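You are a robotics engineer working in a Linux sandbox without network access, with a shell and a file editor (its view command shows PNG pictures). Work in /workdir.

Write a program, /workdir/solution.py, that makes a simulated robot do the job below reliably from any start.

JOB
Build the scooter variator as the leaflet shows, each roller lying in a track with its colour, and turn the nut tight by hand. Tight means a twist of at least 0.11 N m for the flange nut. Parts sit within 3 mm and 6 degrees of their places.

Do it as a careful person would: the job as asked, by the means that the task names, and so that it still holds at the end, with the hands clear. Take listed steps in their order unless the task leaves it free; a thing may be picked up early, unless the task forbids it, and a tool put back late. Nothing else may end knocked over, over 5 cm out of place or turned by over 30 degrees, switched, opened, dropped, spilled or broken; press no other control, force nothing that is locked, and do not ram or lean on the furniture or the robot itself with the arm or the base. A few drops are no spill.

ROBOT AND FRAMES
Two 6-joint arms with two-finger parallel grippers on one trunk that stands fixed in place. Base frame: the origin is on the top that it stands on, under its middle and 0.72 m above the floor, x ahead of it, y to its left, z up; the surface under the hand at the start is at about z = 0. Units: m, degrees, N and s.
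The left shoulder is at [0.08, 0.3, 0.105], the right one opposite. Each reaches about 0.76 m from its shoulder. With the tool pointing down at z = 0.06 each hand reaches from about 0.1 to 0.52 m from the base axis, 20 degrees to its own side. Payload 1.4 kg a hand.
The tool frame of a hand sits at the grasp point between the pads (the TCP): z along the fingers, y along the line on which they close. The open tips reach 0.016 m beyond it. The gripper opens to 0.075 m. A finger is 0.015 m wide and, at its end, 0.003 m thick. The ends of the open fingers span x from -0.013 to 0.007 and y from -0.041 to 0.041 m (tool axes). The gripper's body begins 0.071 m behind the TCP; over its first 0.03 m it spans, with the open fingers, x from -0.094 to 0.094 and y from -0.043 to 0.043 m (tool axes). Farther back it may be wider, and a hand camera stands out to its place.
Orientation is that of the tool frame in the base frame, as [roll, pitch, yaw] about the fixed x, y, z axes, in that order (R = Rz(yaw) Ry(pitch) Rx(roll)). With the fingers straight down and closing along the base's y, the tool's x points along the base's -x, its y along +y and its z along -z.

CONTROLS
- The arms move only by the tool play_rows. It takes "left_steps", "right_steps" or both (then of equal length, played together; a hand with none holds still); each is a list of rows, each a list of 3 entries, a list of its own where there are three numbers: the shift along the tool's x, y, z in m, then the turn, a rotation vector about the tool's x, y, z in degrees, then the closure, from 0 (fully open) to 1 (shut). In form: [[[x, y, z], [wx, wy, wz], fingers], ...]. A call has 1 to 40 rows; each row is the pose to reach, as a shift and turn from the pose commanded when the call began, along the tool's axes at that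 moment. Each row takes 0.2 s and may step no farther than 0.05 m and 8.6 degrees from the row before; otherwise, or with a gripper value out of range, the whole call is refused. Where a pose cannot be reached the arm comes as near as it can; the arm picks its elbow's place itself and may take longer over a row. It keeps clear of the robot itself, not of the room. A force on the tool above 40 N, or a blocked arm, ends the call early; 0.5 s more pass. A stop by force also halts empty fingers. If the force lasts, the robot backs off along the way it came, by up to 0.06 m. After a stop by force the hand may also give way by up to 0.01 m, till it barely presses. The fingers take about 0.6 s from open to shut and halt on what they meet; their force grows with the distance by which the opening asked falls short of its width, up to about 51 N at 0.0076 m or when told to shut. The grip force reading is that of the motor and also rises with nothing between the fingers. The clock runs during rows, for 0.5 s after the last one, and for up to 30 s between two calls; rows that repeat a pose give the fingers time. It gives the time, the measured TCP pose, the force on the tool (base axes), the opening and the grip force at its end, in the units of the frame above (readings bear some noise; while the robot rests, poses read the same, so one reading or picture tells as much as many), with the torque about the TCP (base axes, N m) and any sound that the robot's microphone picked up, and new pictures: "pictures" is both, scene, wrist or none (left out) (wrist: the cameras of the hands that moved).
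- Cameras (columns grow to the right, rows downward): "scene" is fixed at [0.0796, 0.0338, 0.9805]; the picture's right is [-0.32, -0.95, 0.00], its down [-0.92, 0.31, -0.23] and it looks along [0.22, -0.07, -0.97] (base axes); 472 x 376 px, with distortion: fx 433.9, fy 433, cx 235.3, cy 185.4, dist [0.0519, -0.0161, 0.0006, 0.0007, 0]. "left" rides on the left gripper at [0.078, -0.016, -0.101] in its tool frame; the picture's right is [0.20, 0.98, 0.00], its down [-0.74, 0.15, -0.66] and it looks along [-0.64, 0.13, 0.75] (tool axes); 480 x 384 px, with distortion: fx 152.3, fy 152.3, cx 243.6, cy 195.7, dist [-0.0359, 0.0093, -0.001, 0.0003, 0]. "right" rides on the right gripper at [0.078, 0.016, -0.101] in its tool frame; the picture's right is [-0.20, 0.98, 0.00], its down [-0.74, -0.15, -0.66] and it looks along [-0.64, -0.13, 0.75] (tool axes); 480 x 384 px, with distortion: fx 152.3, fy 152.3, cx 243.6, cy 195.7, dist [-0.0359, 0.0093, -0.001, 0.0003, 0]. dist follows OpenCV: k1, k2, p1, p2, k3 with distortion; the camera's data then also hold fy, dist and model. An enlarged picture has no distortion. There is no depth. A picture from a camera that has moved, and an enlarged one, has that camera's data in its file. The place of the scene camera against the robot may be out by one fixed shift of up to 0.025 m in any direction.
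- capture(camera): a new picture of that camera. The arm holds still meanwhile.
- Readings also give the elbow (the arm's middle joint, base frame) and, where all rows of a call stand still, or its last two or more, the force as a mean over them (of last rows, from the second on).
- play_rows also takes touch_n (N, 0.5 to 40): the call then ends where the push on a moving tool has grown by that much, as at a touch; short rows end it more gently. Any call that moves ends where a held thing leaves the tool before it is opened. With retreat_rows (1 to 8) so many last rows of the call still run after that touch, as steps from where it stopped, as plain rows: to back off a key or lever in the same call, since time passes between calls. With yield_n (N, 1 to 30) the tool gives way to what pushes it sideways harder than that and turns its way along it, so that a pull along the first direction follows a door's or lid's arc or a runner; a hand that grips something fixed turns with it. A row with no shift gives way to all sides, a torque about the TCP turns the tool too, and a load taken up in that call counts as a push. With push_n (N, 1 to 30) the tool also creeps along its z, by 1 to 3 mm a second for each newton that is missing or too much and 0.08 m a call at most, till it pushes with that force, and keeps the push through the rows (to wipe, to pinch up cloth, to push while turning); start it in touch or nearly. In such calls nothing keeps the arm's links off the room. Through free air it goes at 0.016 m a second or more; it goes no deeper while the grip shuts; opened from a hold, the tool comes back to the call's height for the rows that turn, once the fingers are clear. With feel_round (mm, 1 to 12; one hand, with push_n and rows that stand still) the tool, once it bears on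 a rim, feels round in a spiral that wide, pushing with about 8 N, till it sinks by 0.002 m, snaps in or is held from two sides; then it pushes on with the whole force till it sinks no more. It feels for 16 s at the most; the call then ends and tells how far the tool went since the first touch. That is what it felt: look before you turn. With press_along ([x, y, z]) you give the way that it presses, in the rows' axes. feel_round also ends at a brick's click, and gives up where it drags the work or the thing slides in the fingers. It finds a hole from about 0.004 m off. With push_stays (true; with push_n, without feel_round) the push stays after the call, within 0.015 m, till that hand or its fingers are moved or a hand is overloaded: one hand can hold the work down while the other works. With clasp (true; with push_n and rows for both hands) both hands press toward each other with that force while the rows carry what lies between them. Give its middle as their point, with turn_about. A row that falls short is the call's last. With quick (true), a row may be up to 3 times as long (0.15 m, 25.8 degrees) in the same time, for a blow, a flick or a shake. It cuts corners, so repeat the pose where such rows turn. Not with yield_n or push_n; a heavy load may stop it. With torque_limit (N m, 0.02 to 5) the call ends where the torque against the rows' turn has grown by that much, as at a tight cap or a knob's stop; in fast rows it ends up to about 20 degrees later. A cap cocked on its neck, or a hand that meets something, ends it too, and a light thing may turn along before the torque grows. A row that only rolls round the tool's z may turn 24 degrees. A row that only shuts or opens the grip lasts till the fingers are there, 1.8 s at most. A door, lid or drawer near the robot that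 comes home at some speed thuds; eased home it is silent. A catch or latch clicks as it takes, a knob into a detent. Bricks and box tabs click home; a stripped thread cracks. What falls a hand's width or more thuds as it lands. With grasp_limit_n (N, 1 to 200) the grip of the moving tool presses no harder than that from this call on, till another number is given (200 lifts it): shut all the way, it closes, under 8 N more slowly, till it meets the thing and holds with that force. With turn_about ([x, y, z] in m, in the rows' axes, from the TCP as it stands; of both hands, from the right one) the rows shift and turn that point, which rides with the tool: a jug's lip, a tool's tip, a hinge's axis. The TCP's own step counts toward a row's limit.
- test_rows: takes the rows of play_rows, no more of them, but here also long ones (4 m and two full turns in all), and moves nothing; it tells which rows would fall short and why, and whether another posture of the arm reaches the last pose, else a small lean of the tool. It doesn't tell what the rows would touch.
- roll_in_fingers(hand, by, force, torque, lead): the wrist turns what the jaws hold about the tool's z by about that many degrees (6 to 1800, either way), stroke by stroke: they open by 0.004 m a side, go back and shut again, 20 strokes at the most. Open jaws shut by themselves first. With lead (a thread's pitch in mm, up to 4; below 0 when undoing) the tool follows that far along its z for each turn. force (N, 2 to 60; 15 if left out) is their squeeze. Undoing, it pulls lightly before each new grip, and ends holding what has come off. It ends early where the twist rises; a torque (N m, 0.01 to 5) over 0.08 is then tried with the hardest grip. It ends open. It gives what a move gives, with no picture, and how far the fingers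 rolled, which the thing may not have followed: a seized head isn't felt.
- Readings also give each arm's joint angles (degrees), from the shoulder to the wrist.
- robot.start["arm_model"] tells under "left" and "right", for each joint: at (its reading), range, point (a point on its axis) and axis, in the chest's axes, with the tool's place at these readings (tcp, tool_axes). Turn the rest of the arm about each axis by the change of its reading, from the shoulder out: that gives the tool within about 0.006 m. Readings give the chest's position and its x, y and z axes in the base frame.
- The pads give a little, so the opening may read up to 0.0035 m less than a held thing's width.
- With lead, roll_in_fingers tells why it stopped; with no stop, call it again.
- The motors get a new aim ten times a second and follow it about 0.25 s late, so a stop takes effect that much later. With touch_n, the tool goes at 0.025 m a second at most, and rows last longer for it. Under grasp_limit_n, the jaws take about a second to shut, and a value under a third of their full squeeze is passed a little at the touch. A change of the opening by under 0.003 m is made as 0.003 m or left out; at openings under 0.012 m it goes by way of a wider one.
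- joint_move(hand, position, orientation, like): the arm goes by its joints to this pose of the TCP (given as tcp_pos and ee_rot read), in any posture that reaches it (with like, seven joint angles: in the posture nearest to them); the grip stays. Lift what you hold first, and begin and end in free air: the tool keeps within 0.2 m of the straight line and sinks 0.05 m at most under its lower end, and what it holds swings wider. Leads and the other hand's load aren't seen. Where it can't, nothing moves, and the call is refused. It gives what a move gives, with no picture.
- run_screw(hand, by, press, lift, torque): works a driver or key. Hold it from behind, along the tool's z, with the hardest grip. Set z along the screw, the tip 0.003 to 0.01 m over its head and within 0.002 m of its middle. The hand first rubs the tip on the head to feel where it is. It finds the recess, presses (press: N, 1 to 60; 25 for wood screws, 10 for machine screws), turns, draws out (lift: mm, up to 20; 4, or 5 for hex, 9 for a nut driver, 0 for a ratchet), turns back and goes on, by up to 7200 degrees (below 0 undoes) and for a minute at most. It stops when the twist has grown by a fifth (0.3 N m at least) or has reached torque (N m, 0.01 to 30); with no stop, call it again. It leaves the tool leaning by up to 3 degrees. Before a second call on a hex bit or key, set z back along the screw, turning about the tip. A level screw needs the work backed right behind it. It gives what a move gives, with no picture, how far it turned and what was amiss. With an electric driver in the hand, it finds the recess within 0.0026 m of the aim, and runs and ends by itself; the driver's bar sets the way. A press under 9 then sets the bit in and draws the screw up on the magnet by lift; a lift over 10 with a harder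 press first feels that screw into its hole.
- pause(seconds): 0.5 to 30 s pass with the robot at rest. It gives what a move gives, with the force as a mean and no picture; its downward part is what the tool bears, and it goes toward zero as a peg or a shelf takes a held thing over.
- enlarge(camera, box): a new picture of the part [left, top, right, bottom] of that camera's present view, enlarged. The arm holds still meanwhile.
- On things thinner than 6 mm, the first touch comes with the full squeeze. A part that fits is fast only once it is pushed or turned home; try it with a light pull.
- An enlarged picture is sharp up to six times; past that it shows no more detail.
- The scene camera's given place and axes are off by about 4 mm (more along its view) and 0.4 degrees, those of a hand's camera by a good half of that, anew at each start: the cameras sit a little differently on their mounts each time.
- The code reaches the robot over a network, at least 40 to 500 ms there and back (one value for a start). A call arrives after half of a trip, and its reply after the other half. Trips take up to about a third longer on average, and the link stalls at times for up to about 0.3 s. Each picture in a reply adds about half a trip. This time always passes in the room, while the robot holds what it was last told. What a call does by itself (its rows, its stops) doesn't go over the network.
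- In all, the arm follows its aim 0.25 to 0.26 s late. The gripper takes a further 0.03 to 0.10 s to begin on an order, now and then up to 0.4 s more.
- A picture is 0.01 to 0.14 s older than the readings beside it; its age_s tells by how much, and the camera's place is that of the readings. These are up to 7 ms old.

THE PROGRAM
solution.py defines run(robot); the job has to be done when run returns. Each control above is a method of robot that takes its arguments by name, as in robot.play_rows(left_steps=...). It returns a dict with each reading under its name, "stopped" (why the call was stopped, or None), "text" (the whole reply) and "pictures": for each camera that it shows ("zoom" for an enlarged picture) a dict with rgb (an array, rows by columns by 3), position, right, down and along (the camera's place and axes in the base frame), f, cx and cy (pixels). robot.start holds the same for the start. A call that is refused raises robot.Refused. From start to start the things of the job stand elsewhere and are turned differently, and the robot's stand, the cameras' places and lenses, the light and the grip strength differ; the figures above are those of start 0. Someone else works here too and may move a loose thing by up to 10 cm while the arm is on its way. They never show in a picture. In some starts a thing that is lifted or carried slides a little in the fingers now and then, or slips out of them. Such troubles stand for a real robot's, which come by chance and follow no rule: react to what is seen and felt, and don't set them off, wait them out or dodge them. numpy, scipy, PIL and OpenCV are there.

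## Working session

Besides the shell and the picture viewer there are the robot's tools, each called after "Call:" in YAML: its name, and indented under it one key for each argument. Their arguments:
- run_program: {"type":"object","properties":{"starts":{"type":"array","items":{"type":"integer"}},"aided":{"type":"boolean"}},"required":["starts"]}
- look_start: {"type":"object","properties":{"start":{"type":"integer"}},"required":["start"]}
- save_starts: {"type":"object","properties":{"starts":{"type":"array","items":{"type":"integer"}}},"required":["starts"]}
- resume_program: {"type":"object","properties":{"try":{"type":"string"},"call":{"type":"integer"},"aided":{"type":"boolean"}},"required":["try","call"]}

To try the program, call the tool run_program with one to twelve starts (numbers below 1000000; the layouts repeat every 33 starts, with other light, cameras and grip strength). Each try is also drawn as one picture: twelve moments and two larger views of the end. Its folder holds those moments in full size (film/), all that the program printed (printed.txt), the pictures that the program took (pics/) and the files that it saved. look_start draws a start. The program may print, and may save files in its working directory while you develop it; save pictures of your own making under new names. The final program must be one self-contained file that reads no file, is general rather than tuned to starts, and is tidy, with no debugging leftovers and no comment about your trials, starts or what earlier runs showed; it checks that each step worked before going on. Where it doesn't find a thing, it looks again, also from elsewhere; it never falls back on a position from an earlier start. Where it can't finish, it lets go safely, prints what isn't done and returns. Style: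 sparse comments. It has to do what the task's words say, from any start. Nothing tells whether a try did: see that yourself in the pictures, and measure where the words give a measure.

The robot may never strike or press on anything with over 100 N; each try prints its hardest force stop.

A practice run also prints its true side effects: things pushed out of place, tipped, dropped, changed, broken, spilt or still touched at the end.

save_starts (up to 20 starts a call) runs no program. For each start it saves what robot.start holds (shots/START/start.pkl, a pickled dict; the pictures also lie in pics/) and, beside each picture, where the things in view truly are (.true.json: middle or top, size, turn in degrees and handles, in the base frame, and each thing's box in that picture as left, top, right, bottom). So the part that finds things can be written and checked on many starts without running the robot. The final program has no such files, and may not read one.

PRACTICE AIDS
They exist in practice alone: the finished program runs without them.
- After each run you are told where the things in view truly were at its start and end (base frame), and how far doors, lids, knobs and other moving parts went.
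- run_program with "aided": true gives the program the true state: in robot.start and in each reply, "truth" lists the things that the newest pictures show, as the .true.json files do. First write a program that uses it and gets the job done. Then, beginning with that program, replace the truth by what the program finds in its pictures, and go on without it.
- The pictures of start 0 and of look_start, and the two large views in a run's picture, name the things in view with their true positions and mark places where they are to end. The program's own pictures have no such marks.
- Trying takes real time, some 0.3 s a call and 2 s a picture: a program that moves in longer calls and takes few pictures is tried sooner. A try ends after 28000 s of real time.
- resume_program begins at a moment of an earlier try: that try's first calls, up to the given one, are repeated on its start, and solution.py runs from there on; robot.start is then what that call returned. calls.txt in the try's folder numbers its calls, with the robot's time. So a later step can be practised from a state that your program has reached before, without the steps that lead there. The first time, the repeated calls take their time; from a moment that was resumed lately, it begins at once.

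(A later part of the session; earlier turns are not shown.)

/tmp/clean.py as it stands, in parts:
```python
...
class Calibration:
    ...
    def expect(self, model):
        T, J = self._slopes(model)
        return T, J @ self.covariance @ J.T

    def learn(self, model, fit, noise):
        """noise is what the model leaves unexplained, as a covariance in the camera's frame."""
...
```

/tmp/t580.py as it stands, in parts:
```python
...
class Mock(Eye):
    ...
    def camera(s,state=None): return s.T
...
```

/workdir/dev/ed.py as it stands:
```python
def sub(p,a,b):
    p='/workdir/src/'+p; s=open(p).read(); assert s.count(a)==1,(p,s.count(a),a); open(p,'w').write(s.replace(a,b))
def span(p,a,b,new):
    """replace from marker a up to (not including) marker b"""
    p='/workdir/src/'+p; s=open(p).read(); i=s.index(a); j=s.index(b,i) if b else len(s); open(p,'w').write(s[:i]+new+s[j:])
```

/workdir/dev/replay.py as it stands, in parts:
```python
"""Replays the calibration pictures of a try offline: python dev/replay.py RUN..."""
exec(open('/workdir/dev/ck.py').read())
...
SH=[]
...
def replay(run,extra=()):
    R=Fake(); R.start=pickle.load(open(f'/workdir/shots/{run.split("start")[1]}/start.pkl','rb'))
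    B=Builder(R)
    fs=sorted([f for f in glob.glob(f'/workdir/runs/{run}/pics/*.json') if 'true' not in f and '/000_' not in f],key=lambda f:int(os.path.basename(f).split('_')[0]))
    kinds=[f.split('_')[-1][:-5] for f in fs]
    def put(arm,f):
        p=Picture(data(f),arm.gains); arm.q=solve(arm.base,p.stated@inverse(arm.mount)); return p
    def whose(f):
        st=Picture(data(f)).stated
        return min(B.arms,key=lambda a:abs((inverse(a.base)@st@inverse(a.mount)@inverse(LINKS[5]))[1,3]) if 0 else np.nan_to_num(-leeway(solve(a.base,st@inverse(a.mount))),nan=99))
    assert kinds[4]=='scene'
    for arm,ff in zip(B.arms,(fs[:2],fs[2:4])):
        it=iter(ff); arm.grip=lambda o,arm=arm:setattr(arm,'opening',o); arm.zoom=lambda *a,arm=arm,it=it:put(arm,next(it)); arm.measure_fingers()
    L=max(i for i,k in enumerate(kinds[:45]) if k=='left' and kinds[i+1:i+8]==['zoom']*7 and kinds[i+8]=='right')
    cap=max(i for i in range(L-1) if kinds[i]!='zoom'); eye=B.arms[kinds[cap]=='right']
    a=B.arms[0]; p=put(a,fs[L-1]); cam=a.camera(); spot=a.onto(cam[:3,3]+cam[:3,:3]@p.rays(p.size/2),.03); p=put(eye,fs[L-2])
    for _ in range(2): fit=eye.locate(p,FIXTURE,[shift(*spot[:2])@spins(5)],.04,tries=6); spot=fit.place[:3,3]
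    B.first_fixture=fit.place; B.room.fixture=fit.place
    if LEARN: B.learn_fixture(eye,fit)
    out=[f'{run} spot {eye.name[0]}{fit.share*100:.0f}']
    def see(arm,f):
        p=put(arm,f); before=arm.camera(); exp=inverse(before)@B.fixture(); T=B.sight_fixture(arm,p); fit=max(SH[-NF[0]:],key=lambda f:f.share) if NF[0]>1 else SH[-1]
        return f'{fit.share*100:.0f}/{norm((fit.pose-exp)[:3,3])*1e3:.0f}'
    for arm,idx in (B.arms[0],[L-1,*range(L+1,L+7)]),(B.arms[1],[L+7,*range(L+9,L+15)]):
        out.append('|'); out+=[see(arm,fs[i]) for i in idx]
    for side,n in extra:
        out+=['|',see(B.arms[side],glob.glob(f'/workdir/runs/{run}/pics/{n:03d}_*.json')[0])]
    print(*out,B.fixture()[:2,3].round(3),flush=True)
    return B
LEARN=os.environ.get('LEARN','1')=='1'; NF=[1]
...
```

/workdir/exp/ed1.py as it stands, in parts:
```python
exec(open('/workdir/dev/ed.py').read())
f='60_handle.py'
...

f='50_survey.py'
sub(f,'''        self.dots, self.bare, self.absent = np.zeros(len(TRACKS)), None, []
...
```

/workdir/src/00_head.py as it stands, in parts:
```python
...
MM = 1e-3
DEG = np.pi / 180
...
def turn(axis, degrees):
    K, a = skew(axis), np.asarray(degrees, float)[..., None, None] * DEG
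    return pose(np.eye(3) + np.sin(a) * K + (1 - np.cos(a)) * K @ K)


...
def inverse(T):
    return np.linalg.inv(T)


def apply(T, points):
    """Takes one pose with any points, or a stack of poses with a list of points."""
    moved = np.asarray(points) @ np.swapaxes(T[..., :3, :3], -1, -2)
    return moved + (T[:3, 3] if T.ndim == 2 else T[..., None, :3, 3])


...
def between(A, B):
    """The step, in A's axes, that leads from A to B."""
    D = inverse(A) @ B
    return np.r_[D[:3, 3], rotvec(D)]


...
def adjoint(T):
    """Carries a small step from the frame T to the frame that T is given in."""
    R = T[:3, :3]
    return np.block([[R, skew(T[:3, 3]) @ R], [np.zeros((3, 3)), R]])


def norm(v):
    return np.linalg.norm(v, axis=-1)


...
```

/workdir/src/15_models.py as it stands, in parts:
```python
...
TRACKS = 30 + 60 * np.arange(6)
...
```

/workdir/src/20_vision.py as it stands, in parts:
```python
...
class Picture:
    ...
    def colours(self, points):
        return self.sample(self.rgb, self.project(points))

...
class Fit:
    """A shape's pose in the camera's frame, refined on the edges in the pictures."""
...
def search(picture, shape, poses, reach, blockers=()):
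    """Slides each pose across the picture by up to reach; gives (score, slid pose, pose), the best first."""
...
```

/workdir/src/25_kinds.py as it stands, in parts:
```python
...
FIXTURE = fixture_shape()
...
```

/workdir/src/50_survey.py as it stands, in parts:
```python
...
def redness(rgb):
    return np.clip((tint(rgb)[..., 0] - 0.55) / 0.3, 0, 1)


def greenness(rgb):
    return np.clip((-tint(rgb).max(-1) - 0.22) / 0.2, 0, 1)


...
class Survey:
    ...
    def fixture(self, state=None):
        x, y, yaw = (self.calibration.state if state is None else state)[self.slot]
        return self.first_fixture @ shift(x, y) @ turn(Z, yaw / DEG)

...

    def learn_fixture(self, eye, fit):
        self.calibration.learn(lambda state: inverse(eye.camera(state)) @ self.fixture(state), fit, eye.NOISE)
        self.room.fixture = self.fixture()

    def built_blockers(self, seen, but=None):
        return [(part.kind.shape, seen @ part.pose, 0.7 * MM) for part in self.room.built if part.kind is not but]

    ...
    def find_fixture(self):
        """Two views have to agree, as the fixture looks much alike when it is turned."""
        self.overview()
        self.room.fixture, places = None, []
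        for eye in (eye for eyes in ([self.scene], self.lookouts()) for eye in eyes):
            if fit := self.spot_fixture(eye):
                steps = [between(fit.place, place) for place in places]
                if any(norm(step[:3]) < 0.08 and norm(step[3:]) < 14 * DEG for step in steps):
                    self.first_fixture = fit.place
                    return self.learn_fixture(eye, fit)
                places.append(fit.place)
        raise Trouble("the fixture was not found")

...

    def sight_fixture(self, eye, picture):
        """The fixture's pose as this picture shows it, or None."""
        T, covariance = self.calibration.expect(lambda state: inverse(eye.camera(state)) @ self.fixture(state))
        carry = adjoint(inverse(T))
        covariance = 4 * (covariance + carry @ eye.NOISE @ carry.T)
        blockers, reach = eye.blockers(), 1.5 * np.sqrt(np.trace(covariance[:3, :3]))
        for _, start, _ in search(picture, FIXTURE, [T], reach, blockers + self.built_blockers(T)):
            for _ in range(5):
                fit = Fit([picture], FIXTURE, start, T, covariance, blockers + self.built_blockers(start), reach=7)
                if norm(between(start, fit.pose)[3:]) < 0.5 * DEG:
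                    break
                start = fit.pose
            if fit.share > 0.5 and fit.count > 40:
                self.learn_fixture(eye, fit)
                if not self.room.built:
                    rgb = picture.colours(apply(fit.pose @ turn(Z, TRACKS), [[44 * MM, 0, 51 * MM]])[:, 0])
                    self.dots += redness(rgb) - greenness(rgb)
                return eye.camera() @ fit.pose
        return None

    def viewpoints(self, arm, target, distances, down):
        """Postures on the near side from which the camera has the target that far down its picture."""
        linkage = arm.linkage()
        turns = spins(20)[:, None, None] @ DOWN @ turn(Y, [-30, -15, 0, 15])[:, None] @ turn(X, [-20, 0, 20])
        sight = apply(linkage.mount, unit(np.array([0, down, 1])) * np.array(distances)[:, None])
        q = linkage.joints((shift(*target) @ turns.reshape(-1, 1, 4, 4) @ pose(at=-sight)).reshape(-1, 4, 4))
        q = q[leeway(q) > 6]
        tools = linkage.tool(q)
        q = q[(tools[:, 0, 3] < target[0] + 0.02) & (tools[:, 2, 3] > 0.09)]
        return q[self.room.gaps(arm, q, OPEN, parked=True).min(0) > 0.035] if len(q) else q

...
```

```bash
cd /workdir && python - <<'E'
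exec(open('/workdir/dev/ed.py').read())
span('50_survey.py','    def sight_fixture(self','    def viewpoints(','''    def fixture_fits(self, eye, picture):
        """Fits of the fixture from where it is expected and, while that is unsure, from other tilts too."""
        T, covariance = self.calibration.expect(lambda state: inverse(eye.camera(state)) @ self.fixture(state))
        carry = adjoint(inverse(T))
        covariance = 4 * (covariance + carry @ eye.NOISE @ carry.T)
        blockers, reach = eye.blockers(), 1.5 * np.sqrt(np.trace(covariance[:3, :3]))
        tilts = zip((X, Y, Z), np.sqrt(covariance.diagonal()[3:]) / DEG / 2)
        starts = [T] + [T @ turn(axis, k * min(tilt, 4)) for axis, tilt in tilts for k in (-1, 1) if tilt > 0.8]
        for _, start, _ in search(picture, FIXTURE, starts, reach, blockers + self.built_blockers(T))[:4]:
            for _ in range(5):
                fit = Fit([picture], FIXTURE, start, T, covariance, blockers + self.built_blockers(start), reach=7)
                if norm(between(start, fit.pose)[3:]) < 0.5 * DEG:
                    break
                start = fit.pose
            yield fit

    def sight_fixture(self, eye, picture):
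        """The fixture's pose as this picture shows it, or None."""
        fit = max(self.fixture_fits(eye, picture), key=lambda fit: fit.merit, default=None)
        if not (fit and fit.share > 0.5 and fit.count > 40):
            return None
        self.learn_fixture(eye, fit)
        if not self.room.built:
            rgb = picture.colours(apply(fit.pose @ turn(Z, TRACKS), [[44 * MM, 0, 51 * MM]])[:, 0])
            self.dots += redness(rgb) - greenness(rgb)
        return eye.camera() @ fit.pose

''')
s=open('dev/replay.py').read()
s=s.replace("T=B.sight_fixture(arm,p); fit=max(SH[-NF[0]:],key=lambda f:f.share) if NF[0]>1 else SH[-1]","SH.clear(); T=B.sight_fixture(arm,p); fit=max(SH,key=lambda f:f.merit)")
open('dev/replay.py','w').write(s)
E
R=$(ls runs | grep -E "^07[23]" | grep -v -E "613|695|605")
time (LEARN=1 python dev/replay.py $R > /tmp/r1.txt 2>&1 &  LEARN=0 python dev/replay.py $R > /tmp/r2.txt 2>&1; wait); cat /tmp/r1.txt; echo; cat /tmp/r2.txt
```

```text
072_start585 spot r78 | 75/11 66/5 67/3 65/2 72/1 72/2 77/1 | 76/3 80/8 70/2 71/1 66/2 72/2 77/2 [0.24 0.1 ]
072_start586 spot r62 | 78/9 73/9 76/2 78/2 79/2 72/1 76/1 | 84/6 81/22 73/3 77/7 73/4 81/3 78/3 [ 0.29 -0.01]
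072_start587 spot r78 | 83/14 71/6 69/3 79/3 77/0 68/2 76/1 | 80/1 74/7 73/2 73/3 73/1 75/2 77/1 [0.29 0.  ]
072_start588 spot r62 | 78/10 78/4 75/6 61/0 76/1 60/2 73/1 | 51/5 78/11 78/9 70/0 78/6 75/8 80/4 [0.3 0.1]
072_start589 spot r80 | 70/31 77/6 73/1 68/2 72/1 70/1 75/1 | 78/1 78/5 80/3 77/2 76/2 83/2 70/2 [ 0.29 -0.1 ]
072_start590 spot r72 | 84/12 69/2 82/5 75/1 78/1 77/1 77/0 | 68/4 72/8 66/2 60/2 72/2 71/1 68/2 [0.24 0.15]
072_start591 spot r77 | 82/17 84/9 79/2 76/3 80/1 88/1 83/2 | 84/3 74/5 79/1 74/3 78/1 78/2 77/1 [0.25 0.04]
072_start592 spot r73 | 78/16 70/2 67/2 76/3 78/2 71/1 74/2 | 74/1 65/2 61/1 66/2 70/1 65/3 64/1 [ 0.3 -0. ]
072_start593 spot r69 | 79/26 86/9 85/2 80/1 77/0 86/3 85/1 | 77/2 83/12 75/3 69/2 74/1 73/2 81/1 [0.29 0.1 ]
073_start594 spot r73 | 79/17 62/3 75/3 75/2 72/1 72/1 64/1 | 59/8 86/8 80/9 78/2 79/4 81/1 81/1 [ 0.3 -0. ]
073_start595 spot r80 | 65/10 77/7 78/10 69/3 70/3 79/3 64/4 | 77/1 67/2 60/1 63/0 67/1 63/1 70/2 [0.29 0.05]
073_start597 spot r84 | 80/27 68/6 77/4 68/1 70/1 71/2 75/1 | 86/1 84/4 77/2 82/3 84/1 80/1 87/1 [ 0.3  -0.01]
073_start598 spot r82 | 83/6 73/4 80/2 71/1 79/1 80/1 80/1 | 77/1 75/5 72/2 74/2 73/2 77/1 74/1 [0.3  0.05]
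073_start599 spot r77 | 80/14 78/9 80/3 72/2 83/0 77/1 77/1 | 77/5 73/9 69/2 71/1 67/2 73/1 79/0 [0.3  0.09]
073_start600 spot r68 | 76/6 69/9 66/2 75/3 75/2 73/0 73/1 | 80/7 73/5 68/1 73/1 76/1 70/1 77/2 [ 0.29 -0.  ]
073_start601 spot r82 | 82/14 72/4 81/4 76/2 73/1 76/1 61/3 | 82/1 71/3 68/2 71/3 72/2 68/1 69/1 [ 0.3  -0.01]
073_start602 spot r71 | 81/24 76/16 79/2 65/2 77/3 75/0 81/1 | 76/18 53/27 63/4 68/4 71/4 76/3 77/4 [0.3  0.05]
073_start603 spot r83 | 74/35 80/5 73/2 77/3 74/2 71/1 80/1 | 85/6 82/3 75/2 79/2 74/3 77/0 79/3 [ 0.28 -0.  ]
073_start604 spot r81 | 78/24 63/5 77/4 81/2 78/2 81/1 75/1 | 82/3 72/3 70/2 78/2 73/1 67/2 73/1 [ 0.3 -0.2]

072_start585 spot r78 | 75/16 66/6 67/3 65/2 72/1 72/2 77/1 | 76/29 80/11 69/1 71/2 67/2 72/2 77/2 [0.24 0.09]
072_start586 spot r62 | 58/24 74/11 76/5 79/8 79/2 73/1 74/5 | 84/29 80/12 73/2 77/1 73/2 81/2 78/2 [ 0.29 -0.01]
072_start587 spot r78 | 83/13 71/9 69/3 79/3 77/0 68/2 76/1 | 80/3 74/3 74/2 73/3 73/1 75/2 77/1 [0.29 0.  ]
072_start588 spot r62 | 78/39 78/4 75/5 61/0 76/1 60/2 73/1 | 80/18 78/5 80/1 71/2 79/1 76/1 81/1 [0.3 0.1]
072_start589 spot r80 | 70/41 77/14 73/1 68/2 72/1 70/1 75/1 | 80/39 78/7 80/3 78/2 76/2 83/2 70/1 [ 0.28 -0.1 ]
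072_start590 spot r72 | 84/4 69/2 82/5 75/1 77/1 77/1 77/0 | 69/11 72/5 66/2 60/2 71/2 71/1 68/1 [0.24 0.15]
072_start591 spot r77 | 72/17 84/9 79/5 77/2 80/2 88/2 83/1 | 84/25 74/3 79/1 74/3 78/0 78/2 77/1 [0.25 0.04]
072_start592 spot r73 | 78/13 70/2 67/2 76/3 78/2 71/1 74/2 | 74/9 65/4 61/1 67/2 70/1 65/2 64/1 [ 0.3 -0. ]
072_start593 spot r69 | 80/42 86/8 85/2 80/1 77/0 86/3 85/1 | 77/31 82/5 75/1 70/2 74/1 73/1 81/1 [0.29 0.1 ]
073_start594 spot r73 | 79/37 62/4 75/3 75/2 72/1 72/1 64/1 | 86/35 86/5 80/2 77/3 79/1 81/2 81/0 [0.31 0.  ]
073_start595 spot r80 | 81/29 77/2 78/3 69/1 71/1 79/1 64/3 | 77/19 67/5 60/2 63/0 67/1 62/1 70/2 [0.29 0.05]
073_start597 spot r84 | 80/21 67/11 77/4 68/1 70/1 71/2 75/1 | 86/36 84/8 77/2 82/3 84/1 80/1 87/1 [ 0.3  -0.01]
073_start598 spot r82 | 83/6 74/5 80/2 71/1 79/1 80/1 80/1 | 78/4 75/6 72/4 74/2 73/2 77/1 74/1 [0.3  0.05]
073_start599 spot r77 | 80/25 78/9 80/3 72/2 83/0 77/1 77/1 | 77/40 73/2 69/4 71/2 68/2 73/1 79/1 [0.3  0.09]
073_start600 spot r68 | 77/5 69/12 66/2 75/3 75/2 73/0 73/1 | 80/11 73/5 68/2 73/1 75/2 70/1 76/1 [ 0.29 -0.  ]
073_start601 spot r82 | 82/12 72/9 81/4 76/2 73/1 76/1 61/3 | 82/24 71/3 68/2 71/3 72/2 68/1 69/1 [ 0.3  -0.01]
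073_start602 spot r71 | 81/52 76/12 79/2 65/2 77/3 75/0 81/1 | 76/22 80/2 64/3 66/2 71/1 76/1 77/1 [0.3  0.06]
073_start603 spot r83 | 74/55 80/6 73/2 77/3 74/2 71/1 80/1 | 85/36 81/5 75/2 79/2 74/3 77/1 79/3 [ 0.28 -0.  ]
073_start604 spot r81 | 78/31 63/7 77/4 81/2 78/2 81/1 75/1 | 82/27 72/7 70/2 78/2 73/1 67/2 73/1 [ 0.3 -0.2]
real	5m31.790s
user	9m58.190s
sys	0m9.204s
```

```bash
cd /workdir && sed -i 's/blockers + self.built_blockers(T))\[:4\]:/blockers + self.built_blockers(T)):/' src/50_survey.py && time (LEARN=0 python dev/replay.py 072_start586 072_start591 072_start589 > /tmp/r1.txt 2>&1 &  LEARN=0 python dev/replay.py 073_start595 073_start602 072_start588 > /tmp/r2.txt 2>&1; wait); cat /tmp/r1.txt /tmp/r2.txt
```

```text
072_start586 spot r62 | 77/31 73/3 76/2 78/2 79/2 72/1 76/1 | 84/32 80/9 73/2 77/1 73/2 81/2 78/2 [ 0.29 -0.01]
072_start591 spot r77 | 72/17 84/9 79/5 77/2 80/2 88/2 83/1 | 84/25 74/3 79/1 74/3 78/0 78/2 77/1 [0.25 0.04]
072_start589 spot r80 | 70/41 77/14 73/1 68/2 72/1 70/1 75/1 | 80/38 78/6 80/3 78/2 76/2 83/2 70/1 [ 0.28 -0.1 ]
073_start595 spot r80 | 81/29 77/2 78/3 69/1 71/1 79/1 64/3 | 77/19 67/5 60/2 63/0 67/1 62/1 70/2 [0.29 0.05]
073_start602 spot r71 | 81/52 76/12 79/2 65/2 77/3 75/0 81/1 | 76/22 80/2 64/3 66/2 71/1 76/1 77/1 [0.3  0.06]
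072_start588 spot r62 | 78/39 78/4 75/5 61/0 76/1 60/2 73/1 | 80/18 78/5 80/1 71/2 79/1 76/1 81/1 [0.3 0.1]
real	1m9.542s
user	2m10.091s
sys	0m1.904s
```

```bash
cd /workdir && grep -n "learn_fixture" -r src && python - <<'E'
exec(open('/workdir/dev/ed.py').read())
sub('50_survey.py','''                    self.first_fixture = fit.place
                    return self.learn_fixture(eye, fit)
''','''                    self.first_fixture = self.room.fixture = fit.place
                    return
''')
sub('50_survey.py','''    def learn_fixture(self, eye, fit):
        self.calibration.learn(lambda state: inverse(eye.camera(state)) @ self.fixture(state), fit, eye.NOISE)
        self.room.fixture = self.fixture()

''','''    def fixture_from(self, eye):
        """The calibration's model of the fixture as this camera sees it."""
        return lambda state: inverse(eye.camera(state)) @ self.fixture(state)

''')
sub('50_survey.py','''        T, covariance = self.calibration.expect(lambda state: inverse(eye.camera(state)) @ self.fixture(state))
''','''        T, covariance = self.calibration.expect(self.fixture_from(eye))
''')
sub('50_survey.py','''        self.learn_fixture(eye, fit)
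        if not self.room.built:''','''        self.calibration.learn(self.fixture_from(eye), fit, eye.NOISE)
        self.room.fixture = self.fixture()
        if not self.room.built:''')
s=open('dev/replay.py').read().replace("    if LEARN: B.learn_fixture(eye,fit)\n","")
open('dev/replay.py','w').write(s)
E
grep -n "learn_fixture" -r src; python dev/replay.py 073_start599; python dev/clean.py; diff old/solution_clean_072.py solution.py; python -m pyflakes solution.py 2>&1 | head; awk 'length>120' solution.py | wc -l
```

```text
src/50_survey.py:99:    def learn_fixture(self, eye, fit):
src/50_survey.py:132:                    return self.learn_fixture(eye, fit)
src/50_survey.py:273:        self.learn_fixture(eye, fit)
073_start599 spot r77 | 80/25 78/9 80/3 72/2 83/0 77/1 77/1 | 77/40 73/2 69/4 71/2 68/2 73/1 79/1 [0.3  0.09]
unused globals set()
unused attributes set()
2042 lines
1255,1257c1255,1257
<     def learn_fixture(self, eye, fit):
<         self.calibration.learn(lambda state: inverse(eye.camera(state)) @ self.fixture(state), fit, eye.NOISE)
<         self.room.fixture = self.fixture()
---
>     def fixture_from(self, eye):
>         """The calibration's model of the fixture as this camera sees it."""
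>         return lambda state: inverse(eye.camera(state)) @ self.fixture(state)
1286,1287c1286,1287
<                     self.first_fixture = fit.place
<                     return self.learn_fixture(eye, fit)
---
>                     self.first_fixture = self.room.fixture = fit.place
>                     return
1406,1408c1406,1408
<     def sight_fixture(self, eye, picture):
<         """The fixture's pose as this picture shows it, or None."""
<         T, covariance = self.calibration.expect(lambda state: inverse(eye.camera(state)) @ self.fixture(state))
---
>     def fixture_fits(self, eye, picture):
>         """Fits of the fixture from where it is expected and, while that is unsure, from other tilts too."""
>         T, covariance = self.calibration.expect(self.fixture_from(eye))
1412,1420c1412,1432
<         for _, start, _ in search(picture, FIXTURE, [T], reach, blockers + self.built_blockers(T)):
<             fit = Fit([picture], FIXTURE, start, T, covariance, blockers + self.built_blockers(start), reach=7)
<             if fit.share > 0.5 and fit.count > 40:
<                 self.learn_fixture(eye, fit)
<                 if not self.room.built:
<                     rgb = picture.colours(apply(fit.pose @ turn(Z, TRACKS), [[44 * MM, 0, 51 * MM]])[:, 0])
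<                     self.dots += redness(rgb) - greenness(rgb)
<                 return eye.camera() @ fit.pose
<         return None
---
>         tilts = zip((X, Y, Z), np.sqrt(covariance.diagonal()[3:]) / DEG / 2)
>         starts = [T] + [T @ turn(axis, k * min(tilt, 4)) for axis, tilt in tilts for k in (-1, 1) if tilt > 0.8]
>         for _, start, _ in search(picture, FIXTURE, starts, reach, blockers + self.built_blockers(T)):
>             for _ in range(5):
>                 fit = Fit([picture], FIXTURE, start, T, covariance, blockers + self.built_blockers(start), reach=7)
>                 if norm(between(start, fit.pose)[3:]) < 0.5 * DEG:
>                     break
>                 start = fit.pose
>             yield fit
> 
>     def sight_fixture(self, eye, picture):
>         """The fixture's pose as this picture shows it, or None."""
>         fit = max(self.fixture_fits(eye, picture), key=lambda fit: fit.merit, default=None)
>         if not (fit and fit.share > 0.5 and fit.count > 40):
>             return None
>         self.calibration.learn(self.fixture_from(eye), fit, eye.NOISE)
>         self.room.fixture = self.fixture()
>         if not self.room.built:
>             rgb = picture.colours(apply(fit.pose @ turn(Z, TRACKS), [[44 * MM, 0, 51 * MM]])[:, 0])
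>             self.dots += redness(rgb) - greenness(rgb)
>         return eye.camera() @ fit.pose
python3.13: No module named pyflakes
0
```

```bash
cd /workdir && cp solution.py old/solution_clean_074.py && cp -r src old/src_074
```

```text
(no output)
```

Call:
run_program:
  starts: [606,607,608,609,610,611,612,614,615,616,617,618]

```text
start 606: the program ran to its end; ended at 1078 s after 873 calls; force stops 0; side effects: none; picture: runs/075_start606/film.png
truly, at the start (base frame, m): long steel sleeve middle [0.41, 0.052, 0.019], turned 113.0 degrees; red roller middle [0.198, 0.151, 0.019], turned 157.0 degrees; red roller middle [0.176, 0.1, 0.019], turned 157.0 degrees; red roller middle [0.155, 0.05, 0.019], turned 157.0 degrees; green roller middle [0.415, 0.3, 0.019], turned -176.0 degrees; green roller middle [0.418, 0.245, 0.019], turned -176.0 degrees; green roller middle [0.422, 0.191, 0.019], turned -176.0 degrees; notched ramp plate middle [0.408, -0.154, 0.006], turned -75.0 degrees; white slide piece middle [0.258, -0.115, 0.009], turned -112.0 degrees; white slide piece middle [0.207, -0.196, 0.009], turned 104.0 degrees; white slide piece middle [0.298, -0.371, 0.009], turned -10.0 degrees; flange nut middle [0.17, -0.025, 0.006], turned -140.0 degrees; grooved roller strip middle [0.418, 0.245, 0.006], turned -86.0 degrees; leaflet middle [0.596, 0.057, 0.133], turned -88.0 degrees; grooved roller strip middle [0.176, 0.1, 0.006], turned -113.0 degrees; belt spray can middle [0.675, 0.5, 0.095], turned -65.0 degrees
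truly, at the end (base frame, m): long steel sleeve middle [0.295, 0.0, 0.043], turned 100.0 degrees; red roller middle [0.274, 0.012, 0.053], turned 151.0 degrees; red roller middle [0.317, 0.012, 0.053], turned 29.0 degrees; red roller middle [0.295, -0.024, 0.053], turned -92.0 degrees; green roller middle [0.274, -0.012, 0.053], turned -150.0 degrees; green roller middle [0.295, 0.025, 0.053], turned -90.0 degrees; green roller middle [0.316, -0.012, 0.053], turned -30.0 degrees; notched ramp plate middle [0.295, 0.0, 0.068], turned 150.0 degrees; white slide piece middle [0.316, 0.036, 0.067], turned 60.0 degrees; white slide piece middle [0.253, 0.0, 0.067], turned -180.0 degrees; white slide piece middle [0.316, -0.036, 0.067], turned -60.0 degrees; short black spacer middle [0.295, 0.0, 0.078], turned 175.0 degrees; flange nut middle [0.295, 0.0, 0.088], turned 91.0 degrees; grooved roller strip middle [0.418, 0.245, 0.006], turned -86.0 degrees; grooved roller strip middle [0.176, 0.1, 0.006], turned -113.0 degrees
The variator is built and its nut is tight.

start 607: the program ran to its end; ended at 1165 s after 866 calls; force stops 0; side effects: none; picture: runs/075_start607/film.png
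truly, at the start (base frame, m): long steel sleeve middle [0.265, -0.044, 0.019], turned 20.0 degrees; red roller middle [0.222, 0.337, 0.019], turned -170.0 degrees; red roller middle [0.231, 0.283, 0.019], turned -170.0 degrees; green roller middle [0.301, 0.346, 0.019], turned -172.0 degrees; green roller middle [0.309, 0.292, 0.019], turned -172.0 degrees; green roller middle [0.317, 0.237, 0.019], turned -172.0 degrees; notched ramp plate middle [0.398, -0.096, 0.006], turned 10.0 degrees; white slide piece middle [0.064, 0.041, 0.009], turned 175.0 degrees; white slide piece middle [0.405, 0.146, 0.009], turned 108.0 degrees; white slide piece middle [0.392, 0.08, 0.009], turned 175.0 degrees; short black spacer middle [0.379, -0.255, 0.004], turned 67.0 degrees; flange nut middle [0.161, -0.048, 0.006], turned 77.0 degrees; grooved roller strip middle [0.309, 0.292, 0.006], turned -82.0 degrees; grooved roller strip middle [0.222, 0.337, 0.006], turned -80.0 degrees; leaflet middle [0.573, 0.066, 0.133], turned -91.0 degrees; belt spray can middle [0.625, 0.6, 0.095], turned -65.0 degrees
truly, at the end (base frame, m): long steel sleeve middle [0.245, 0.1, 0.043], turned -115.0 degrees; red roller middle [0.245, 0.075, 0.053], turned -90.0 degrees; red roller middle [0.266, 0.112, 0.053], turned 30.0 degrees; green roller middle [0.245, 0.124, 0.053], turned 89.0 degrees; green roller middle [0.224, 0.088, 0.053], turned -150.0 degrees; green roller middle [0.266, 0.088, 0.053], turned -30.0 degrees; notched ramp plate middle [0.245, 0.1, 0.068], turned -91.0 degrees; white slide piece middle [0.266, 0.064, 0.067], turned -61.0 degrees; white slide piece middle [0.266, 0.136, 0.067], turned 60.0 degrees; white slide piece middle [0.203, 0.1, 0.067], turned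 180.0 degrees; short black spacer middle [0.245, 0.1, 0.078], turned -25.0 degrees; flange nut middle [0.245, 0.1, 0.088], turned -31.0 degrees; grooved roller strip middle [0.222, 0.337, 0.006], turned -80.0 degrees; grooved roller strip middle [0.309, 0.292, 0.006], turned -82.0 degrees
The variator is built and its nut is tight.

start 608: the program ran to its end; ended at 1044 s after 857 calls; force stops 0; side effects: none; picture: runs/075_start608/film.png
truly, at the start (base frame, m): long steel sleeve middle [0.172, -0.179, 0.019], turned -80.0 degrees; red roller middle [0.188, 0.482, 0.019], turned 179.0 degrees; red roller middle [0.187, 0.427, 0.019], turned 179.0 degrees; red roller middle [0.186, 0.372, 0.019], turned 179.0 degrees; green roller middle [0.428, 0.497, 0.019], turned 169.0 degrees; green roller middle [0.417, 0.443, 0.019], turned 169.0 degrees; green roller middle [0.406, 0.389, 0.019], turned 169.0 degrees; notched ramp plate middle [0.393, -0.138, 0.006], turned 107.0 degrees; white slide piece middle [0.36, 0.318, 0.009], turned 67.0 degrees; white slide piece middle [0.187, 0.097, 0.009], turned 152.0 degrees; white slide piece middle [0.377, 0.081, 0.009], turned -180.0 degrees; short black spacer middle [0.498, 0.2, 0.004], turned -96.0 degrees; flange nut middle [0.366, 0.027, 0.006], turned -169.0 degrees; grooved roller strip middle [0.187, 0.427, 0.006], turned -91.0 degrees; grooved roller strip middle [0.417, 0.443, 0.006], turned -101.0 degrees
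truly, at the end (base frame, m): red roller middle [0.274, 0.212, 0.053], turned 150.0 degrees; red roller middle [0.295, 0.175, 0.053], turned -90.0 degrees; red roller middle [0.316, 0.212, 0.053], turned 29.0 degrees; green roller middle [0.315, 0.188, 0.053], turned -31.0 degrees; green roller middle [0.295, 0.225, 0.053], turned -90.0 degrees; green roller middle [0.274, 0.188, 0.053], turned 30.0 degrees; notched ramp plate middle [0.295, 0.2, 0.068], turned 149.0 degrees; white slide piece middle [0.316, 0.163, 0.067], turned -60.0 degrees; white slide piece middle [0.317, 0.237, 0.067], turned 60.0 degrees; white slide piece middle [0.253, 0.2, 0.067], turned 179.0 degrees; short black spacer middle [0.295, 0.2, 0.078], turned -65.0 degrees; flange nut middle [0.295, 0.2, 0.088], turned -89.0 degrees; grooved roller strip middle [0.187, 0.427, 0.006], turned -91.0 degrees; grooved roller strip middle [0.417, 0.443, 0.006], turned -101.0 degrees
Setback: the ramp plate slipped
The variator is built and its nut is tight.

start 609: the program ran to its end; ended at 1205 s after 891 calls; force stops 0; side effects: none; picture: runs/075_start609/film.png
truly, at the start (base frame, m): long steel sleeve middle [0.356, -0.087, 0.019], turned -125.0 degrees; red roller middle [0.13, 0.196, 0.019], turned 155.0 degrees; red roller middle [0.107, 0.146, 0.019], turned 155.0 degrees; red roller middle [0.084, 0.096, 0.019], turned 155.0 degrees; green roller middle [0.401, 0.226, 0.019], turned 160.0 degrees; green roller middle [0.382, 0.174, 0.019], turned 160.0 degrees; green roller middle [0.363, 0.122, 0.019], turned 160.0 degrees; notched ramp plate middle [0.328, -0.263, 0.006], turned -94.0 degrees; white slide piece middle [0.214, 0.116, 0.009],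 turned -156.0 degrees; white slide piece middle [0.306, -0.13, 0.009], turned 72.0 degrees; white slide piece middle [0.362, -0.04, 0.009], turned 15.0 degrees; short black spacer middle [0.177, -0.162, 0.004], turned -146.0 degrees; flange nut middle [0.114, -0.233, 0.006], turned -127.0 degrees; grooved roller strip middle [0.382, 0.174, 0.006], turned -110.0 degrees; leaflet middle [0.554, -0.097, 0.133], turned -91.0 degrees; belt spray can middle [0.625, 0.5, 0.095], turned -65.0 degrees
truly, at the end (base frame, m): long steel sleeve middle [0.245, 0.0, 0.043], turned -125.0 degrees; red roller middle [0.245, -0.025, 0.053], turned 90.0 degrees; red roller middle [0.224, 0.012, 0.053], turned 150.0 degrees; red roller middle [0.267, 0.012, 0.053], turned 30.0 degrees; green roller middle [0.245, 0.024, 0.053], turned 90.0 degrees; green roller middle [0.224, -0.013, 0.053], turned -150.0 degrees; green roller middle [0.267, -0.012, 0.053], turned 150.0 degrees; notched ramp plate middle [0.245, 0.0, 0.068], turned 149.0 degrees; white slide piece middle [0.202, 0.0, 0.067], turned 180.0 degrees; white slide piece middle [0.266, -0.036, 0.067], turned -61.0 degrees; white slide piece middle [0.266, 0.036, 0.067], turned 60.0 degrees; short black spacer middle [0.245, 0.0, 0.078], turned -29.0 degrees; flange nut middle [0.245, 0.0, 0.088], turned 148.0 degrees; grooved roller strip middle [0.106, 0.146, 0.006], turned -115.0 degrees; grooved roller strip middle [0.382, 0.174, 0.006], turned -110.0 degrees
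The variator is built and its nut is tight.

start 610: the program ran to its end; ended at 1017 s after 847 calls; force stops 0; side effects: none; picture: runs/075_start610/film.png
truly, at the start (base frame, m): long steel sleeve middle [0.258, -0.108, 0.019], turned -101.0 degrees; red roller middle [0.232, 0.354, 0.019], turned 155.0 degrees; red roller middle [0.209, 0.304, 0.019], turned 155.0 degrees; red roller middle [0.186, 0.254, 0.019], turned 155.0 degrees; green roller middle [0.383, 0.378, 0.019], turned 152.0 degrees; green roller middle [0.357, 0.329, 0.019], turned 152.0 degrees; green roller middle [0.331, 0.281, 0.019], turned 152.0 degrees; notched ramp plate middle [0.349, -0.289, 0.006], turned 157.0 degrees; white slide piece middle [0.183, -0.028, 0.009], turned -82.0 degrees; white slide piece middle [0.426, 0.127, 0.009], turned 105.0 degrees; white slide piece middle [0.304, -0.034, 0.009], turned -53.0 degrees; short black spacer middle [0.169, -0.243, 0.004], turned 23.0 degrees; flange nut middle [0.136, 0.049, 0.006], turned -64.0 degrees; grooved roller strip middle [0.357, 0.329, 0.006], turned -118.0 degrees; grooved roller strip middle [0.209, 0.304, 0.006], turned -115.0 degrees; leaflet middle [0.587, -0.004, 0.133], turned -92.0 degrees
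truly, at the end (base frame, m): long steel sleeve middle [0.295, 0.1, 0.043], turned -70.0 degrees; red roller middle [0.274, 0.112, 0.053], turned 150.0 degrees; red roller middle [0.316, 0.112, 0.053], turned -151.0 degrees; red roller middle [0.295, 0.075, 0.053], turned -90.0 degrees; green roller middle [0.315, 0.088, 0.053], turned -30.0 degrees; green roller middle [0.295, 0.124, 0.053], turned -90.0 degrees; green roller middle [0.273, 0.088, 0.053], turned 30.0 degrees; notched ramp plate middle [0.295, 0.1, 0.068], turned 30.0 degrees; white slide piece middle [0.316, 0.136, 0.067], turned 60.0 degrees; white slide piece middle [0.253, 0.1, 0.067], turned 180.0 degrees; white slide piece middle [0.316, 0.064, 0.067], turned -60.0 degrees; short black spacer middle [0.295, 0.1, 0.078], turned -128.0 degrees; flange nut middle [0.295, 0.1, 0.088], turned -32.0 degrees; grooved roller strip middle [0.209, 0.304, 0.006], turned -115.0 degrees; grooved roller strip middle [0.357, 0.329, 0.006], turned -118.0 degrees
The variator is built and its nut is tight.

start 611: the program ran to its end; ended at 1214 s after 994 calls; force stops 0; side effects: none; picture: runs/075_start611/film.png
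truly, at the start (base frame, m): long steel sleeve middle [0.266, -0.165, 0.019], turned 172.0 degrees; red roller middle [0.187, 0.219, 0.019], turned 159.0 degrees; red roller middle [0.167, 0.168, 0.019], turned 159.0 degrees; red roller middle [0.147, 0.116, 0.019], turned 159.0 degrees; green roller middle [0.431, 0.186, 0.019], turned -167.0 degrees; green roller middle [0.444, 0.132, 0.019], turned -167.0 degrees; green roller middle [0.456, 0.079, 0.019], turned -167.0 degrees; notched ramp plate middle [0.434, -0.141, 0.006], turned 130.0 degrees; white slide piece middle [0.088, -0.102, 0.009], turned -128.0 degrees; white slide piece middle [0.117, 0.004, 0.009], turned -125.0 degrees; white slide piece middle [0.408, -0.268, 0.009], turned 89.0 degrees; short black spacer middle [0.392, -0.327, 0.004], turned 98.0 degrees; flange nut middle [0.131, -0.065, 0.006], turned -22.0 degrees; grooved roller strip middle [0.443, 0.132, 0.006], turned -77.0 degrees; grooved roller strip middle [0.167, 0.168, 0.006], turned -111.0 degrees; belt spray can middle [0.675, 0.5, 0.095], turned -65.0 degrees
truly, at the end (base frame, m): long steel sleeve middle [0.295, 0.0, 0.043], turned 20.0 degrees; red roller middle [0.295, -0.024, 0.053], turned -90.0 degrees; red roller middle [0.273, 0.012, 0.053], turned 151.0 degrees; red roller middle [0.316, 0.012, 0.053], turned 29.0 degrees; green roller middle [0.274, -0.012, 0.053], turned 30.0 degrees; green roller middle [0.295, 0.024, 0.053], turned 90.0 degrees; notched ramp plate middle [0.295, 0.0, 0.068], turned 150.0 degrees; white slide piece middle [0.252, 0.0, 0.067], turned 179.0 degrees; white slide piece middle [0.317, 0.037, 0.067], turned 60.0 degrees; white slide piece middle [0.316, -0.036, 0.067],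 turned -61.0 degrees; short black spacer middle [0.295, 0.0, 0.078], turned -10.0 degrees; flange nut middle [0.295, 0.0, 0.088], turned 89.0 degrees; grooved roller strip middle [0.167, 0.168, 0.006], turned -111.0 degrees
Setback: the fingers don't get down to the green roller
Setback: the ramp plate slipped
Setback: the fingers don't get down to the ramp plate
Setback: the fingers don't get down to the ramp plate
Setback: the fingers don't get down to the ramp plate
The variator is built and its nut is tight.

start 612: the program ran to its end; ended at 1050 s after 885 calls; force stops 0; side effects: none; picture: runs/075_start612/film.png
truly, at the start (base frame, m): long steel sleeve middle [0.138, 0.006, 0.019], turned -52.0 degrees; red roller middle [0.263, 0.316, 0.019], turned -167.0 degrees; red roller middle [0.276, 0.263, 0.019], turned -167.0 degrees; red roller middle [0.289, 0.209, 0.019], turned -167.0 degrees; green roller middle [0.43, 0.273, 0.019], turned 179.0 degrees; green roller middle [0.429, 0.218, 0.019], turned 179.0 degrees; green roller middle [0.428, 0.163, 0.019], turned 179.0 degrees; notched ramp plate middle [0.436, -0.133, 0.006], turned -15.0 degrees; white slide piece middle [0.489, 0.043, 0.009], turned -149.0 degrees; white slide piece middle [0.334, -0.111, 0.009], turned 118.0 degrees; white slide piece middle [0.336, -0.158, 0.009], turned 13.0 degrees; short black spacer middle [0.484, 0.116, 0.004], turned -81.0 degrees; flange nut middle [0.278, -0.113, 0.006], turned 165.0 degrees; grooved roller strip middle [0.429, 0.218, 0.006], turned -91.0 degrees; grooved roller strip middle [0.276, 0.263, 0.006], turned -77.0 degrees; belt spray can middle [0.675, 0.5, 0.095], turned -65.0 degrees
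truly, at the end (base frame, m): long steel sleeve middle [0.295, 0.0, 0.043], turned -98.0 degrees; red roller middle [0.273, 0.012, 0.053], turned 150.0 degrees; red roller middle [0.316, 0.012, 0.053], turned 29.0 degrees; red roller middle [0.295, -0.025, 0.053], turned -89.0 degrees; green roller middle [0.274, -0.012, 0.053], turned -150.0 degrees; green roller middle [0.295, 0.024, 0.053], turned 90.0 degrees; green roller middle [0.316, -0.013, 0.053], turned -30.0 degrees; notched ramp plate middle [0.295, 0.0, 0.068], turned 29.0 degrees; white slide piece middle [0.316, 0.036, 0.067], turned 60.0 degrees; white slide piece middle [0.253, 0.0, 0.067], turned 179.0 degrees; white slide piece middle [0.316, -0.037, 0.067], turned -60.0 degrees; short black spacer middle [0.295, 0.0, 0.078], turned -113.0 degrees; flange nut middle [0.295, 0.0, 0.088], turned -30.0 degrees; grooved roller strip middle [0.276, 0.263, 0.006], turned -77.0 degrees; grooved roller strip middle [0.429, 0.218, 0.006], turned -91.0 degrees
The variator is built and its nut is tight.

start 614: the program ran to its end; ended at 1118 s after 869 calls; force stops 0; side effects: none; picture: runs/075_start614/film.png
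truly, at the start (base frame, m): long steel sleeve middle [0.195, -0.166, 0.019], turned -13.0 degrees; red roller middle [0.168, 0.157, 0.019], turned -174.0 degrees; green roller middle [0.461, 0.227, 0.019], turned -170.0 degrees; green roller middle [0.47, 0.172, 0.019], turned -170.0 degrees; green roller middle [0.48, 0.118, 0.019], turned -170.0 degrees; notched ramp plate middle [0.288, -0.39, 0.006], turned 164.0 degrees; white slide piece middle [0.489, -0.095, 0.009], turned -118.0 degrees; white slide piece middle [0.334, -0.113, 0.009], turned -61.0 degrees; white slide piece middle [0.151, -0.015, 0.009], turned 133.0 degrees; short black spacer middle [0.328, -0.278, 0.004], turned -83.0 degrees; flange nut middle [0.248, -0.246, 0.006], turned -6.0 degrees; grooved roller strip middle [0.47, 0.172, 0.006], turned -80.0 degrees; grooved roller strip middle [0.162, 0.212, 0.006], turned -84.0 degrees; belt spray can middle [0.675, 0.5, 0.095], turned -65.0 degrees; leaflet middle [0.624, 0.0, 0.133], turned -90.0 degrees
truly, at the end (base frame, m): long steel sleeve middle [0.295, 0.0, 0.043], turned -119.0 degrees; red roller middle [0.295, -0.024, 0.053], turned -89.0 degrees; red roller middle [0.273, 0.012, 0.053], turned 151.0 degrees; red roller middle [0.317, 0.012, 0.053], turned -151.0 degrees; green roller middle [0.273, -0.013, 0.053], turned 30.0 degrees; green roller middle [0.295, 0.025, 0.053], turned 90.0 degrees; notched ramp plate middle [0.295, 0.0, 0.068], turned -90.0 degrees; white slide piece middle [0.316, 0.037, 0.067], turned 60.0 degrees; white slide piece middle [0.253, 0.0, 0.067], turned 180.0 degrees; white slide piece middle [0.316, -0.036, 0.067], turned -61.0 degrees; short black spacer middle [0.295, 0.0, 0.078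], turned -25.0 degrees; flange nut middle [0.295, 0.0, 0.088], turned -89.0 degrees; grooved roller strip middle [0.162, 0.212, 0.006], turned -84.0 degrees
Setback: the ramp plate is not where it was
The variator is built and its nut is tight.

start 615: the program ran to its end; ended at 1281 s after 890 calls; force stops 0; side effects: none; picture: runs/075_start615/film.png
truly, at the start (base frame, m): long steel sleeve middle [0.423, 0.112, 0.019], turned 0.0 degrees; red roller middle [0.233, 0.301, 0.019], turned 165.0 degrees; red roller middle [0.219, 0.248, 0.019], turned 165.0 degrees; red roller middle [0.205, 0.194, 0.019], turned 165.0 degrees; green roller middle [0.396, 0.337, 0.019], turned -153.0 degrees; green roller middle [0.421, 0.288, 0.019], turned -153.0 degrees; green roller middle [0.446, 0.239, 0.019], turned -153.0 degrees; notched ramp plate middle [0.443, -0.104, 0.006], turned 3.0 degrees; white slide piece middle [0.194, -0.256, 0.009], turned -175.0 degrees; white slide piece middle [0.205, 0.028, 0.009], turned 107.0 degrees; white slide piece middle [0.092, -0.147, 0.009], turned 84.0 degrees; short black spacer middle [0.48, 0.053, 0.004], turned 77.0 degrees; flange nut middle [0.313, -0.141, 0.006], turned 160.0 degrees; grooved roller strip middle [0.421, 0.288, 0.006], turned -63.0 degrees; grooved roller strip middle [0.219, 0.248, 0.006], turned -105.0 degrees; leaflet middle [0.625, 0.091, 0.133], turned -90.0 degrees
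truly, at the end (base frame, m): long steel sleeve middle [0.295, 0.05, 0.043], turned -28.0 degrees; red roller middle [0.274, 0.062, 0.053], turned 149.0 degrees; red roller middle [0.295, 0.025, 0.053], turned -90.0 degrees; red roller middle [0.317, 0.062, 0.053], turned 30.0 degrees; green roller middle [0.274, 0.038, 0.053], turned -150.0 degrees; green roller middle [0.295, 0.074, 0.053], turned 91.0 degrees; green roller middle [0.316, 0.038, 0.053], turned -30.0 degrees; notched ramp plate middle [0.295, 0.05, 0.068], turned 30.0 degrees; white slide piece middle [0.316, 0.086, 0.067], turned 59.0 degrees; white slide piece middle [0.316, 0.013, 0.067], turned -61.0 degrees; white slide piece middle [0.253, 0.05, 0.067], turned 180.0 degrees; short black spacer middle [0.295, 0.05, 0.078], turned 61.0 degrees; flange nut middle [0.295, 0.05, 0.088], turned -32.0 degrees; grooved roller strip middle [0.219, 0.248, 0.006], turned -105.0 degrees; grooved roller strip middle [0.421, 0.288, 0.006], turned -63.0 degrees
The variator is built and its nut is tight.

start 616: the program ran to its end; ended at 1441 s after 905 calls; force stops 0; side effects: none; picture: runs/075_start616/film.png
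truly, at the start (base frame, m): long steel sleeve middle [-0.002, -0.154, 0.019], turned -170.0 degrees; red roller middle [0.226, 0.248, 0.019], turned -174.0 degrees; red roller middle [0.231, 0.194, 0.019], turned -174.0 degrees; red roller middle [0.237, 0.139, 0.019], turned -174.0 degrees; green roller middle [0.336, 0.265, 0.019], turned 166.0 degrees; green roller middle [0.322, 0.212, 0.019], turned 166.0 degrees; green roller middle [0.308, 0.159, 0.019], turned 166.0 degrees; notched ramp plate middle [0.289, -0.313, 0.006], turned 153.0 degrees; white slide piece middle [0.357, -0.033, 0.009], turned -71.0 degrees; white slide piece middle [0.334, 0.025, 0.009], turned -102.0 degrees; short black spacer middle [0.067, -0.101, 0.004], turned 2.0 degrees; flange nut middle [0.263, -0.121, 0.006], turned -158.0 degrees; grooved roller strip middle [0.322, 0.212, 0.006], turned -104.0 degrees; grooved roller strip middle [0.231, 0.194, 0.006], turned -84.0 degrees; belt spray can middle [0.575, 0.5, 0.095], turned -65.0 degrees; leaflet middle [0.486, 0.026, 0.133], turned -90.0 degrees
truly, at the end (base frame, m): long steel sleeve middle [0.195, 0.0, 0.043], turned 175.0 degrees; red roller middle [0.195, -0.025, 0.053], turned -91.0 degrees; red roller middle [0.174, 0.013, 0.053], turned 149.0 degrees; red roller middle [0.216, 0.012, 0.053], turned 30.0 degrees; green roller middle [0.216, -0.012, 0.053], turned 150.0 degrees; green roller middle [0.174, -0.012, 0.053], turned -150.0 degrees; green roller middle [0.195, 0.025, 0.053], turned -90.0 degrees; notched ramp plate middle [0.195, 0.0, 0.068], turned -90.0 degrees; white slide piece middle [0.216, -0.037, 0.067], turned -61.0 degrees; white slide piece middle [0.153, 0.0, 0.067], turned -179.0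 degrees; white slide piece middle [0.216, 0.036, 0.067], turned 60.0 degrees; short black spacer middle [0.195, 0.0, 0.078], turned 166.0 degrees; flange nut middle [0.195, 0.0, 0.088], turned -91.0 degrees; grooved roller strip middle [0.231, 0.194, 0.006], turned -84.0 degrees; grooved roller strip middle [0.322, 0.212, 0.006], turned -104.0 degrees; belt spray can middle [0.575, 0.5, 0.095], turned -65.0 degrees
The variator is built and its nut is tight.

start 617: the program ran to its end; ended at 1119 s after 935 calls; force stops 0; side effects: none; picture: runs/075_start617/film.png
truly, at the start (base frame, m): long steel sleeve middle [0.464, -0.108, 0.019], turned -36.0 degrees; red roller middle [0.184, 0.148, 0.019], turned 161.0 degrees; red roller middle [0.166, 0.096, 0.019], turned 161.0 degrees; red roller middle [0.148, 0.044, 0.019], turned 161.0 degrees; green roller middle [0.399, 0.155, 0.019], turned -148.0 degrees; green roller middle [0.428, 0.109, 0.019], turned -148.0 degrees; green roller middle [0.457, 0.062, 0.019], turned -148.0 degrees; notched ramp plate middle [0.383, -0.268, 0.006], turned -140.0 degrees; white slide piece middle [0.167, -0.19, 0.009], turned -12.0 degrees; white slide piece middle [0.118, -0.219, 0.009], turned 23.0 degrees; white slide piece middle [0.195, -0.256, 0.009], turned -25.0 degrees; short black spacer middle [0.252, -0.284, 0.004], turned 26.0 degrees; flange nut middle [0.191, -0.351, 0.006], turned 19.0 degrees; grooved roller strip middle [0.428, 0.109, 0.006], turned -58.0 degrees; leaflet middle [0.609, -0.135, 0.133], turned -90.0 degrees; belt spray can middle [0.675, 0.4, 0.095], turned -65.0 degrees
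truly, at the end (base frame, m): long steel sleeve middle [0.295, -0.1, 0.043], turned 129.0 degrees; red roller middle [0.316, -0.088, 0.053], turned -149.0 degrees; red roller middle [0.295, -0.125, 0.053], turned 91.0 degrees; red roller middle [0.274, -0.088, 0.053], turned 150.0 degrees; green roller middle [0.295, -0.076, 0.053], turned -90.0 degrees; green roller middle [0.316, -0.113, 0.053], turned -29.0 degrees; green roller middle [0.274, -0.112, 0.053], turned -150.0 degrees; notched ramp plate middle [0.295, -0.1, 0.068], turned -91.0 degrees; white slide piece middle [0.316, -0.136, 0.067], turned -60.0 degrees; white slide piece middle [0.253, -0.1, 0.067], turned 179.0 degrees; white slide piece middle [0.316, -0.064, 0.067], turned 59.0 degrees; short black spacer middle [0.295, -0.1, 0.078], turned 174.0 degrees; flange nut middle [0.295, -0.1, 0.088], turned 28.0 degrees; grooved roller strip middle [0.166, 0.096, 0.006], turned -109.0 degrees
The variator is built and its nut is tight.

start 618: the program ran to its end; ended at 1424 s after 839 calls; force stops 0; side effects: none; picture: runs/075_start618/film.png
truly, at the start (base frame, m): long steel sleeve middle [0.401, 0.153, 0.019], turned 75.0 degrees; red roller middle [0.188, 0.337, 0.019], turned 180.0 degrees; red roller middle [0.188, 0.282, 0.019], turned 180.0 degrees; red roller middle [0.187, 0.227, 0.019], turned 180.0 degrees; green roller middle [0.353, 0.4, 0.019], turned 156.0 degrees; green roller middle [0.331, 0.349, 0.019], turned 156.0 degrees; green roller middle [0.308, 0.299, 0.019], turned 156.0 degrees; notched ramp plate middle [0.361, -0.221, 0.006], turned -162.0 degrees; white slide piece middle [0.407, -0.013, 0.009], turned 98.0 degrees; white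 slide piece middle [0.345, -0.029, 0.009], turned 106.0 degrees; white slide piece middle [0.15, -0.039, 0.009], turned -150.0 degrees; short black spacer middle [0.275, -0.053, 0.004], turned -8.0 degrees; flange nut middle [0.072, 0.043, 0.006], turned -117.0 degrees; grooved roller strip middle [0.33, 0.349, 0.006], turned -114.0 degrees; grooved roller strip middle [0.188, 0.282, 0.006], turned -90.0 degrees; leaflet middle [0.576, 0.131, 0.133], turned -89.0 degrees
truly, at the end (base frame, m): long steel sleeve middle [0.245, 0.1, 0.043], turned 92.0 degrees; red roller middle [0.224, 0.112, 0.053], turned -29.0 degrees; red roller middle [0.266, 0.112, 0.053], turned 30.0 degrees; green roller middle [0.266, 0.088, 0.053], turned -30.0 degrees; green roller middle [0.245, 0.124, 0.053], turned 90.0 degrees; green roller middle [0.225, 0.088, 0.053], turned -151.0 degrees; notched ramp plate middle [0.245, 0.1, 0.068], turned -90.0 degrees; white slide piece middle [0.266, 0.064, 0.067], turned -60.0 degrees; white slide piece middle [0.203, 0.1, 0.067], turned 179.0 degrees; white slide piece middle [0.266, 0.136, 0.067], turned 60.0 degrees; short black spacer middle [0.245, 0.1, 0.078], turned 4.0 degrees; flange nut middle [0.245, 0.1, 0.088], turned -30.0 degrees; grooved roller strip middle [0.188, 0.282, 0.006], turned -90.0 degrees; grooved roller strip middle [0.33, 0.35, 0.006], turned -114.0 degrees
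Setback: the sleeve is not where it was
The variator is built and its nut is tight.
```

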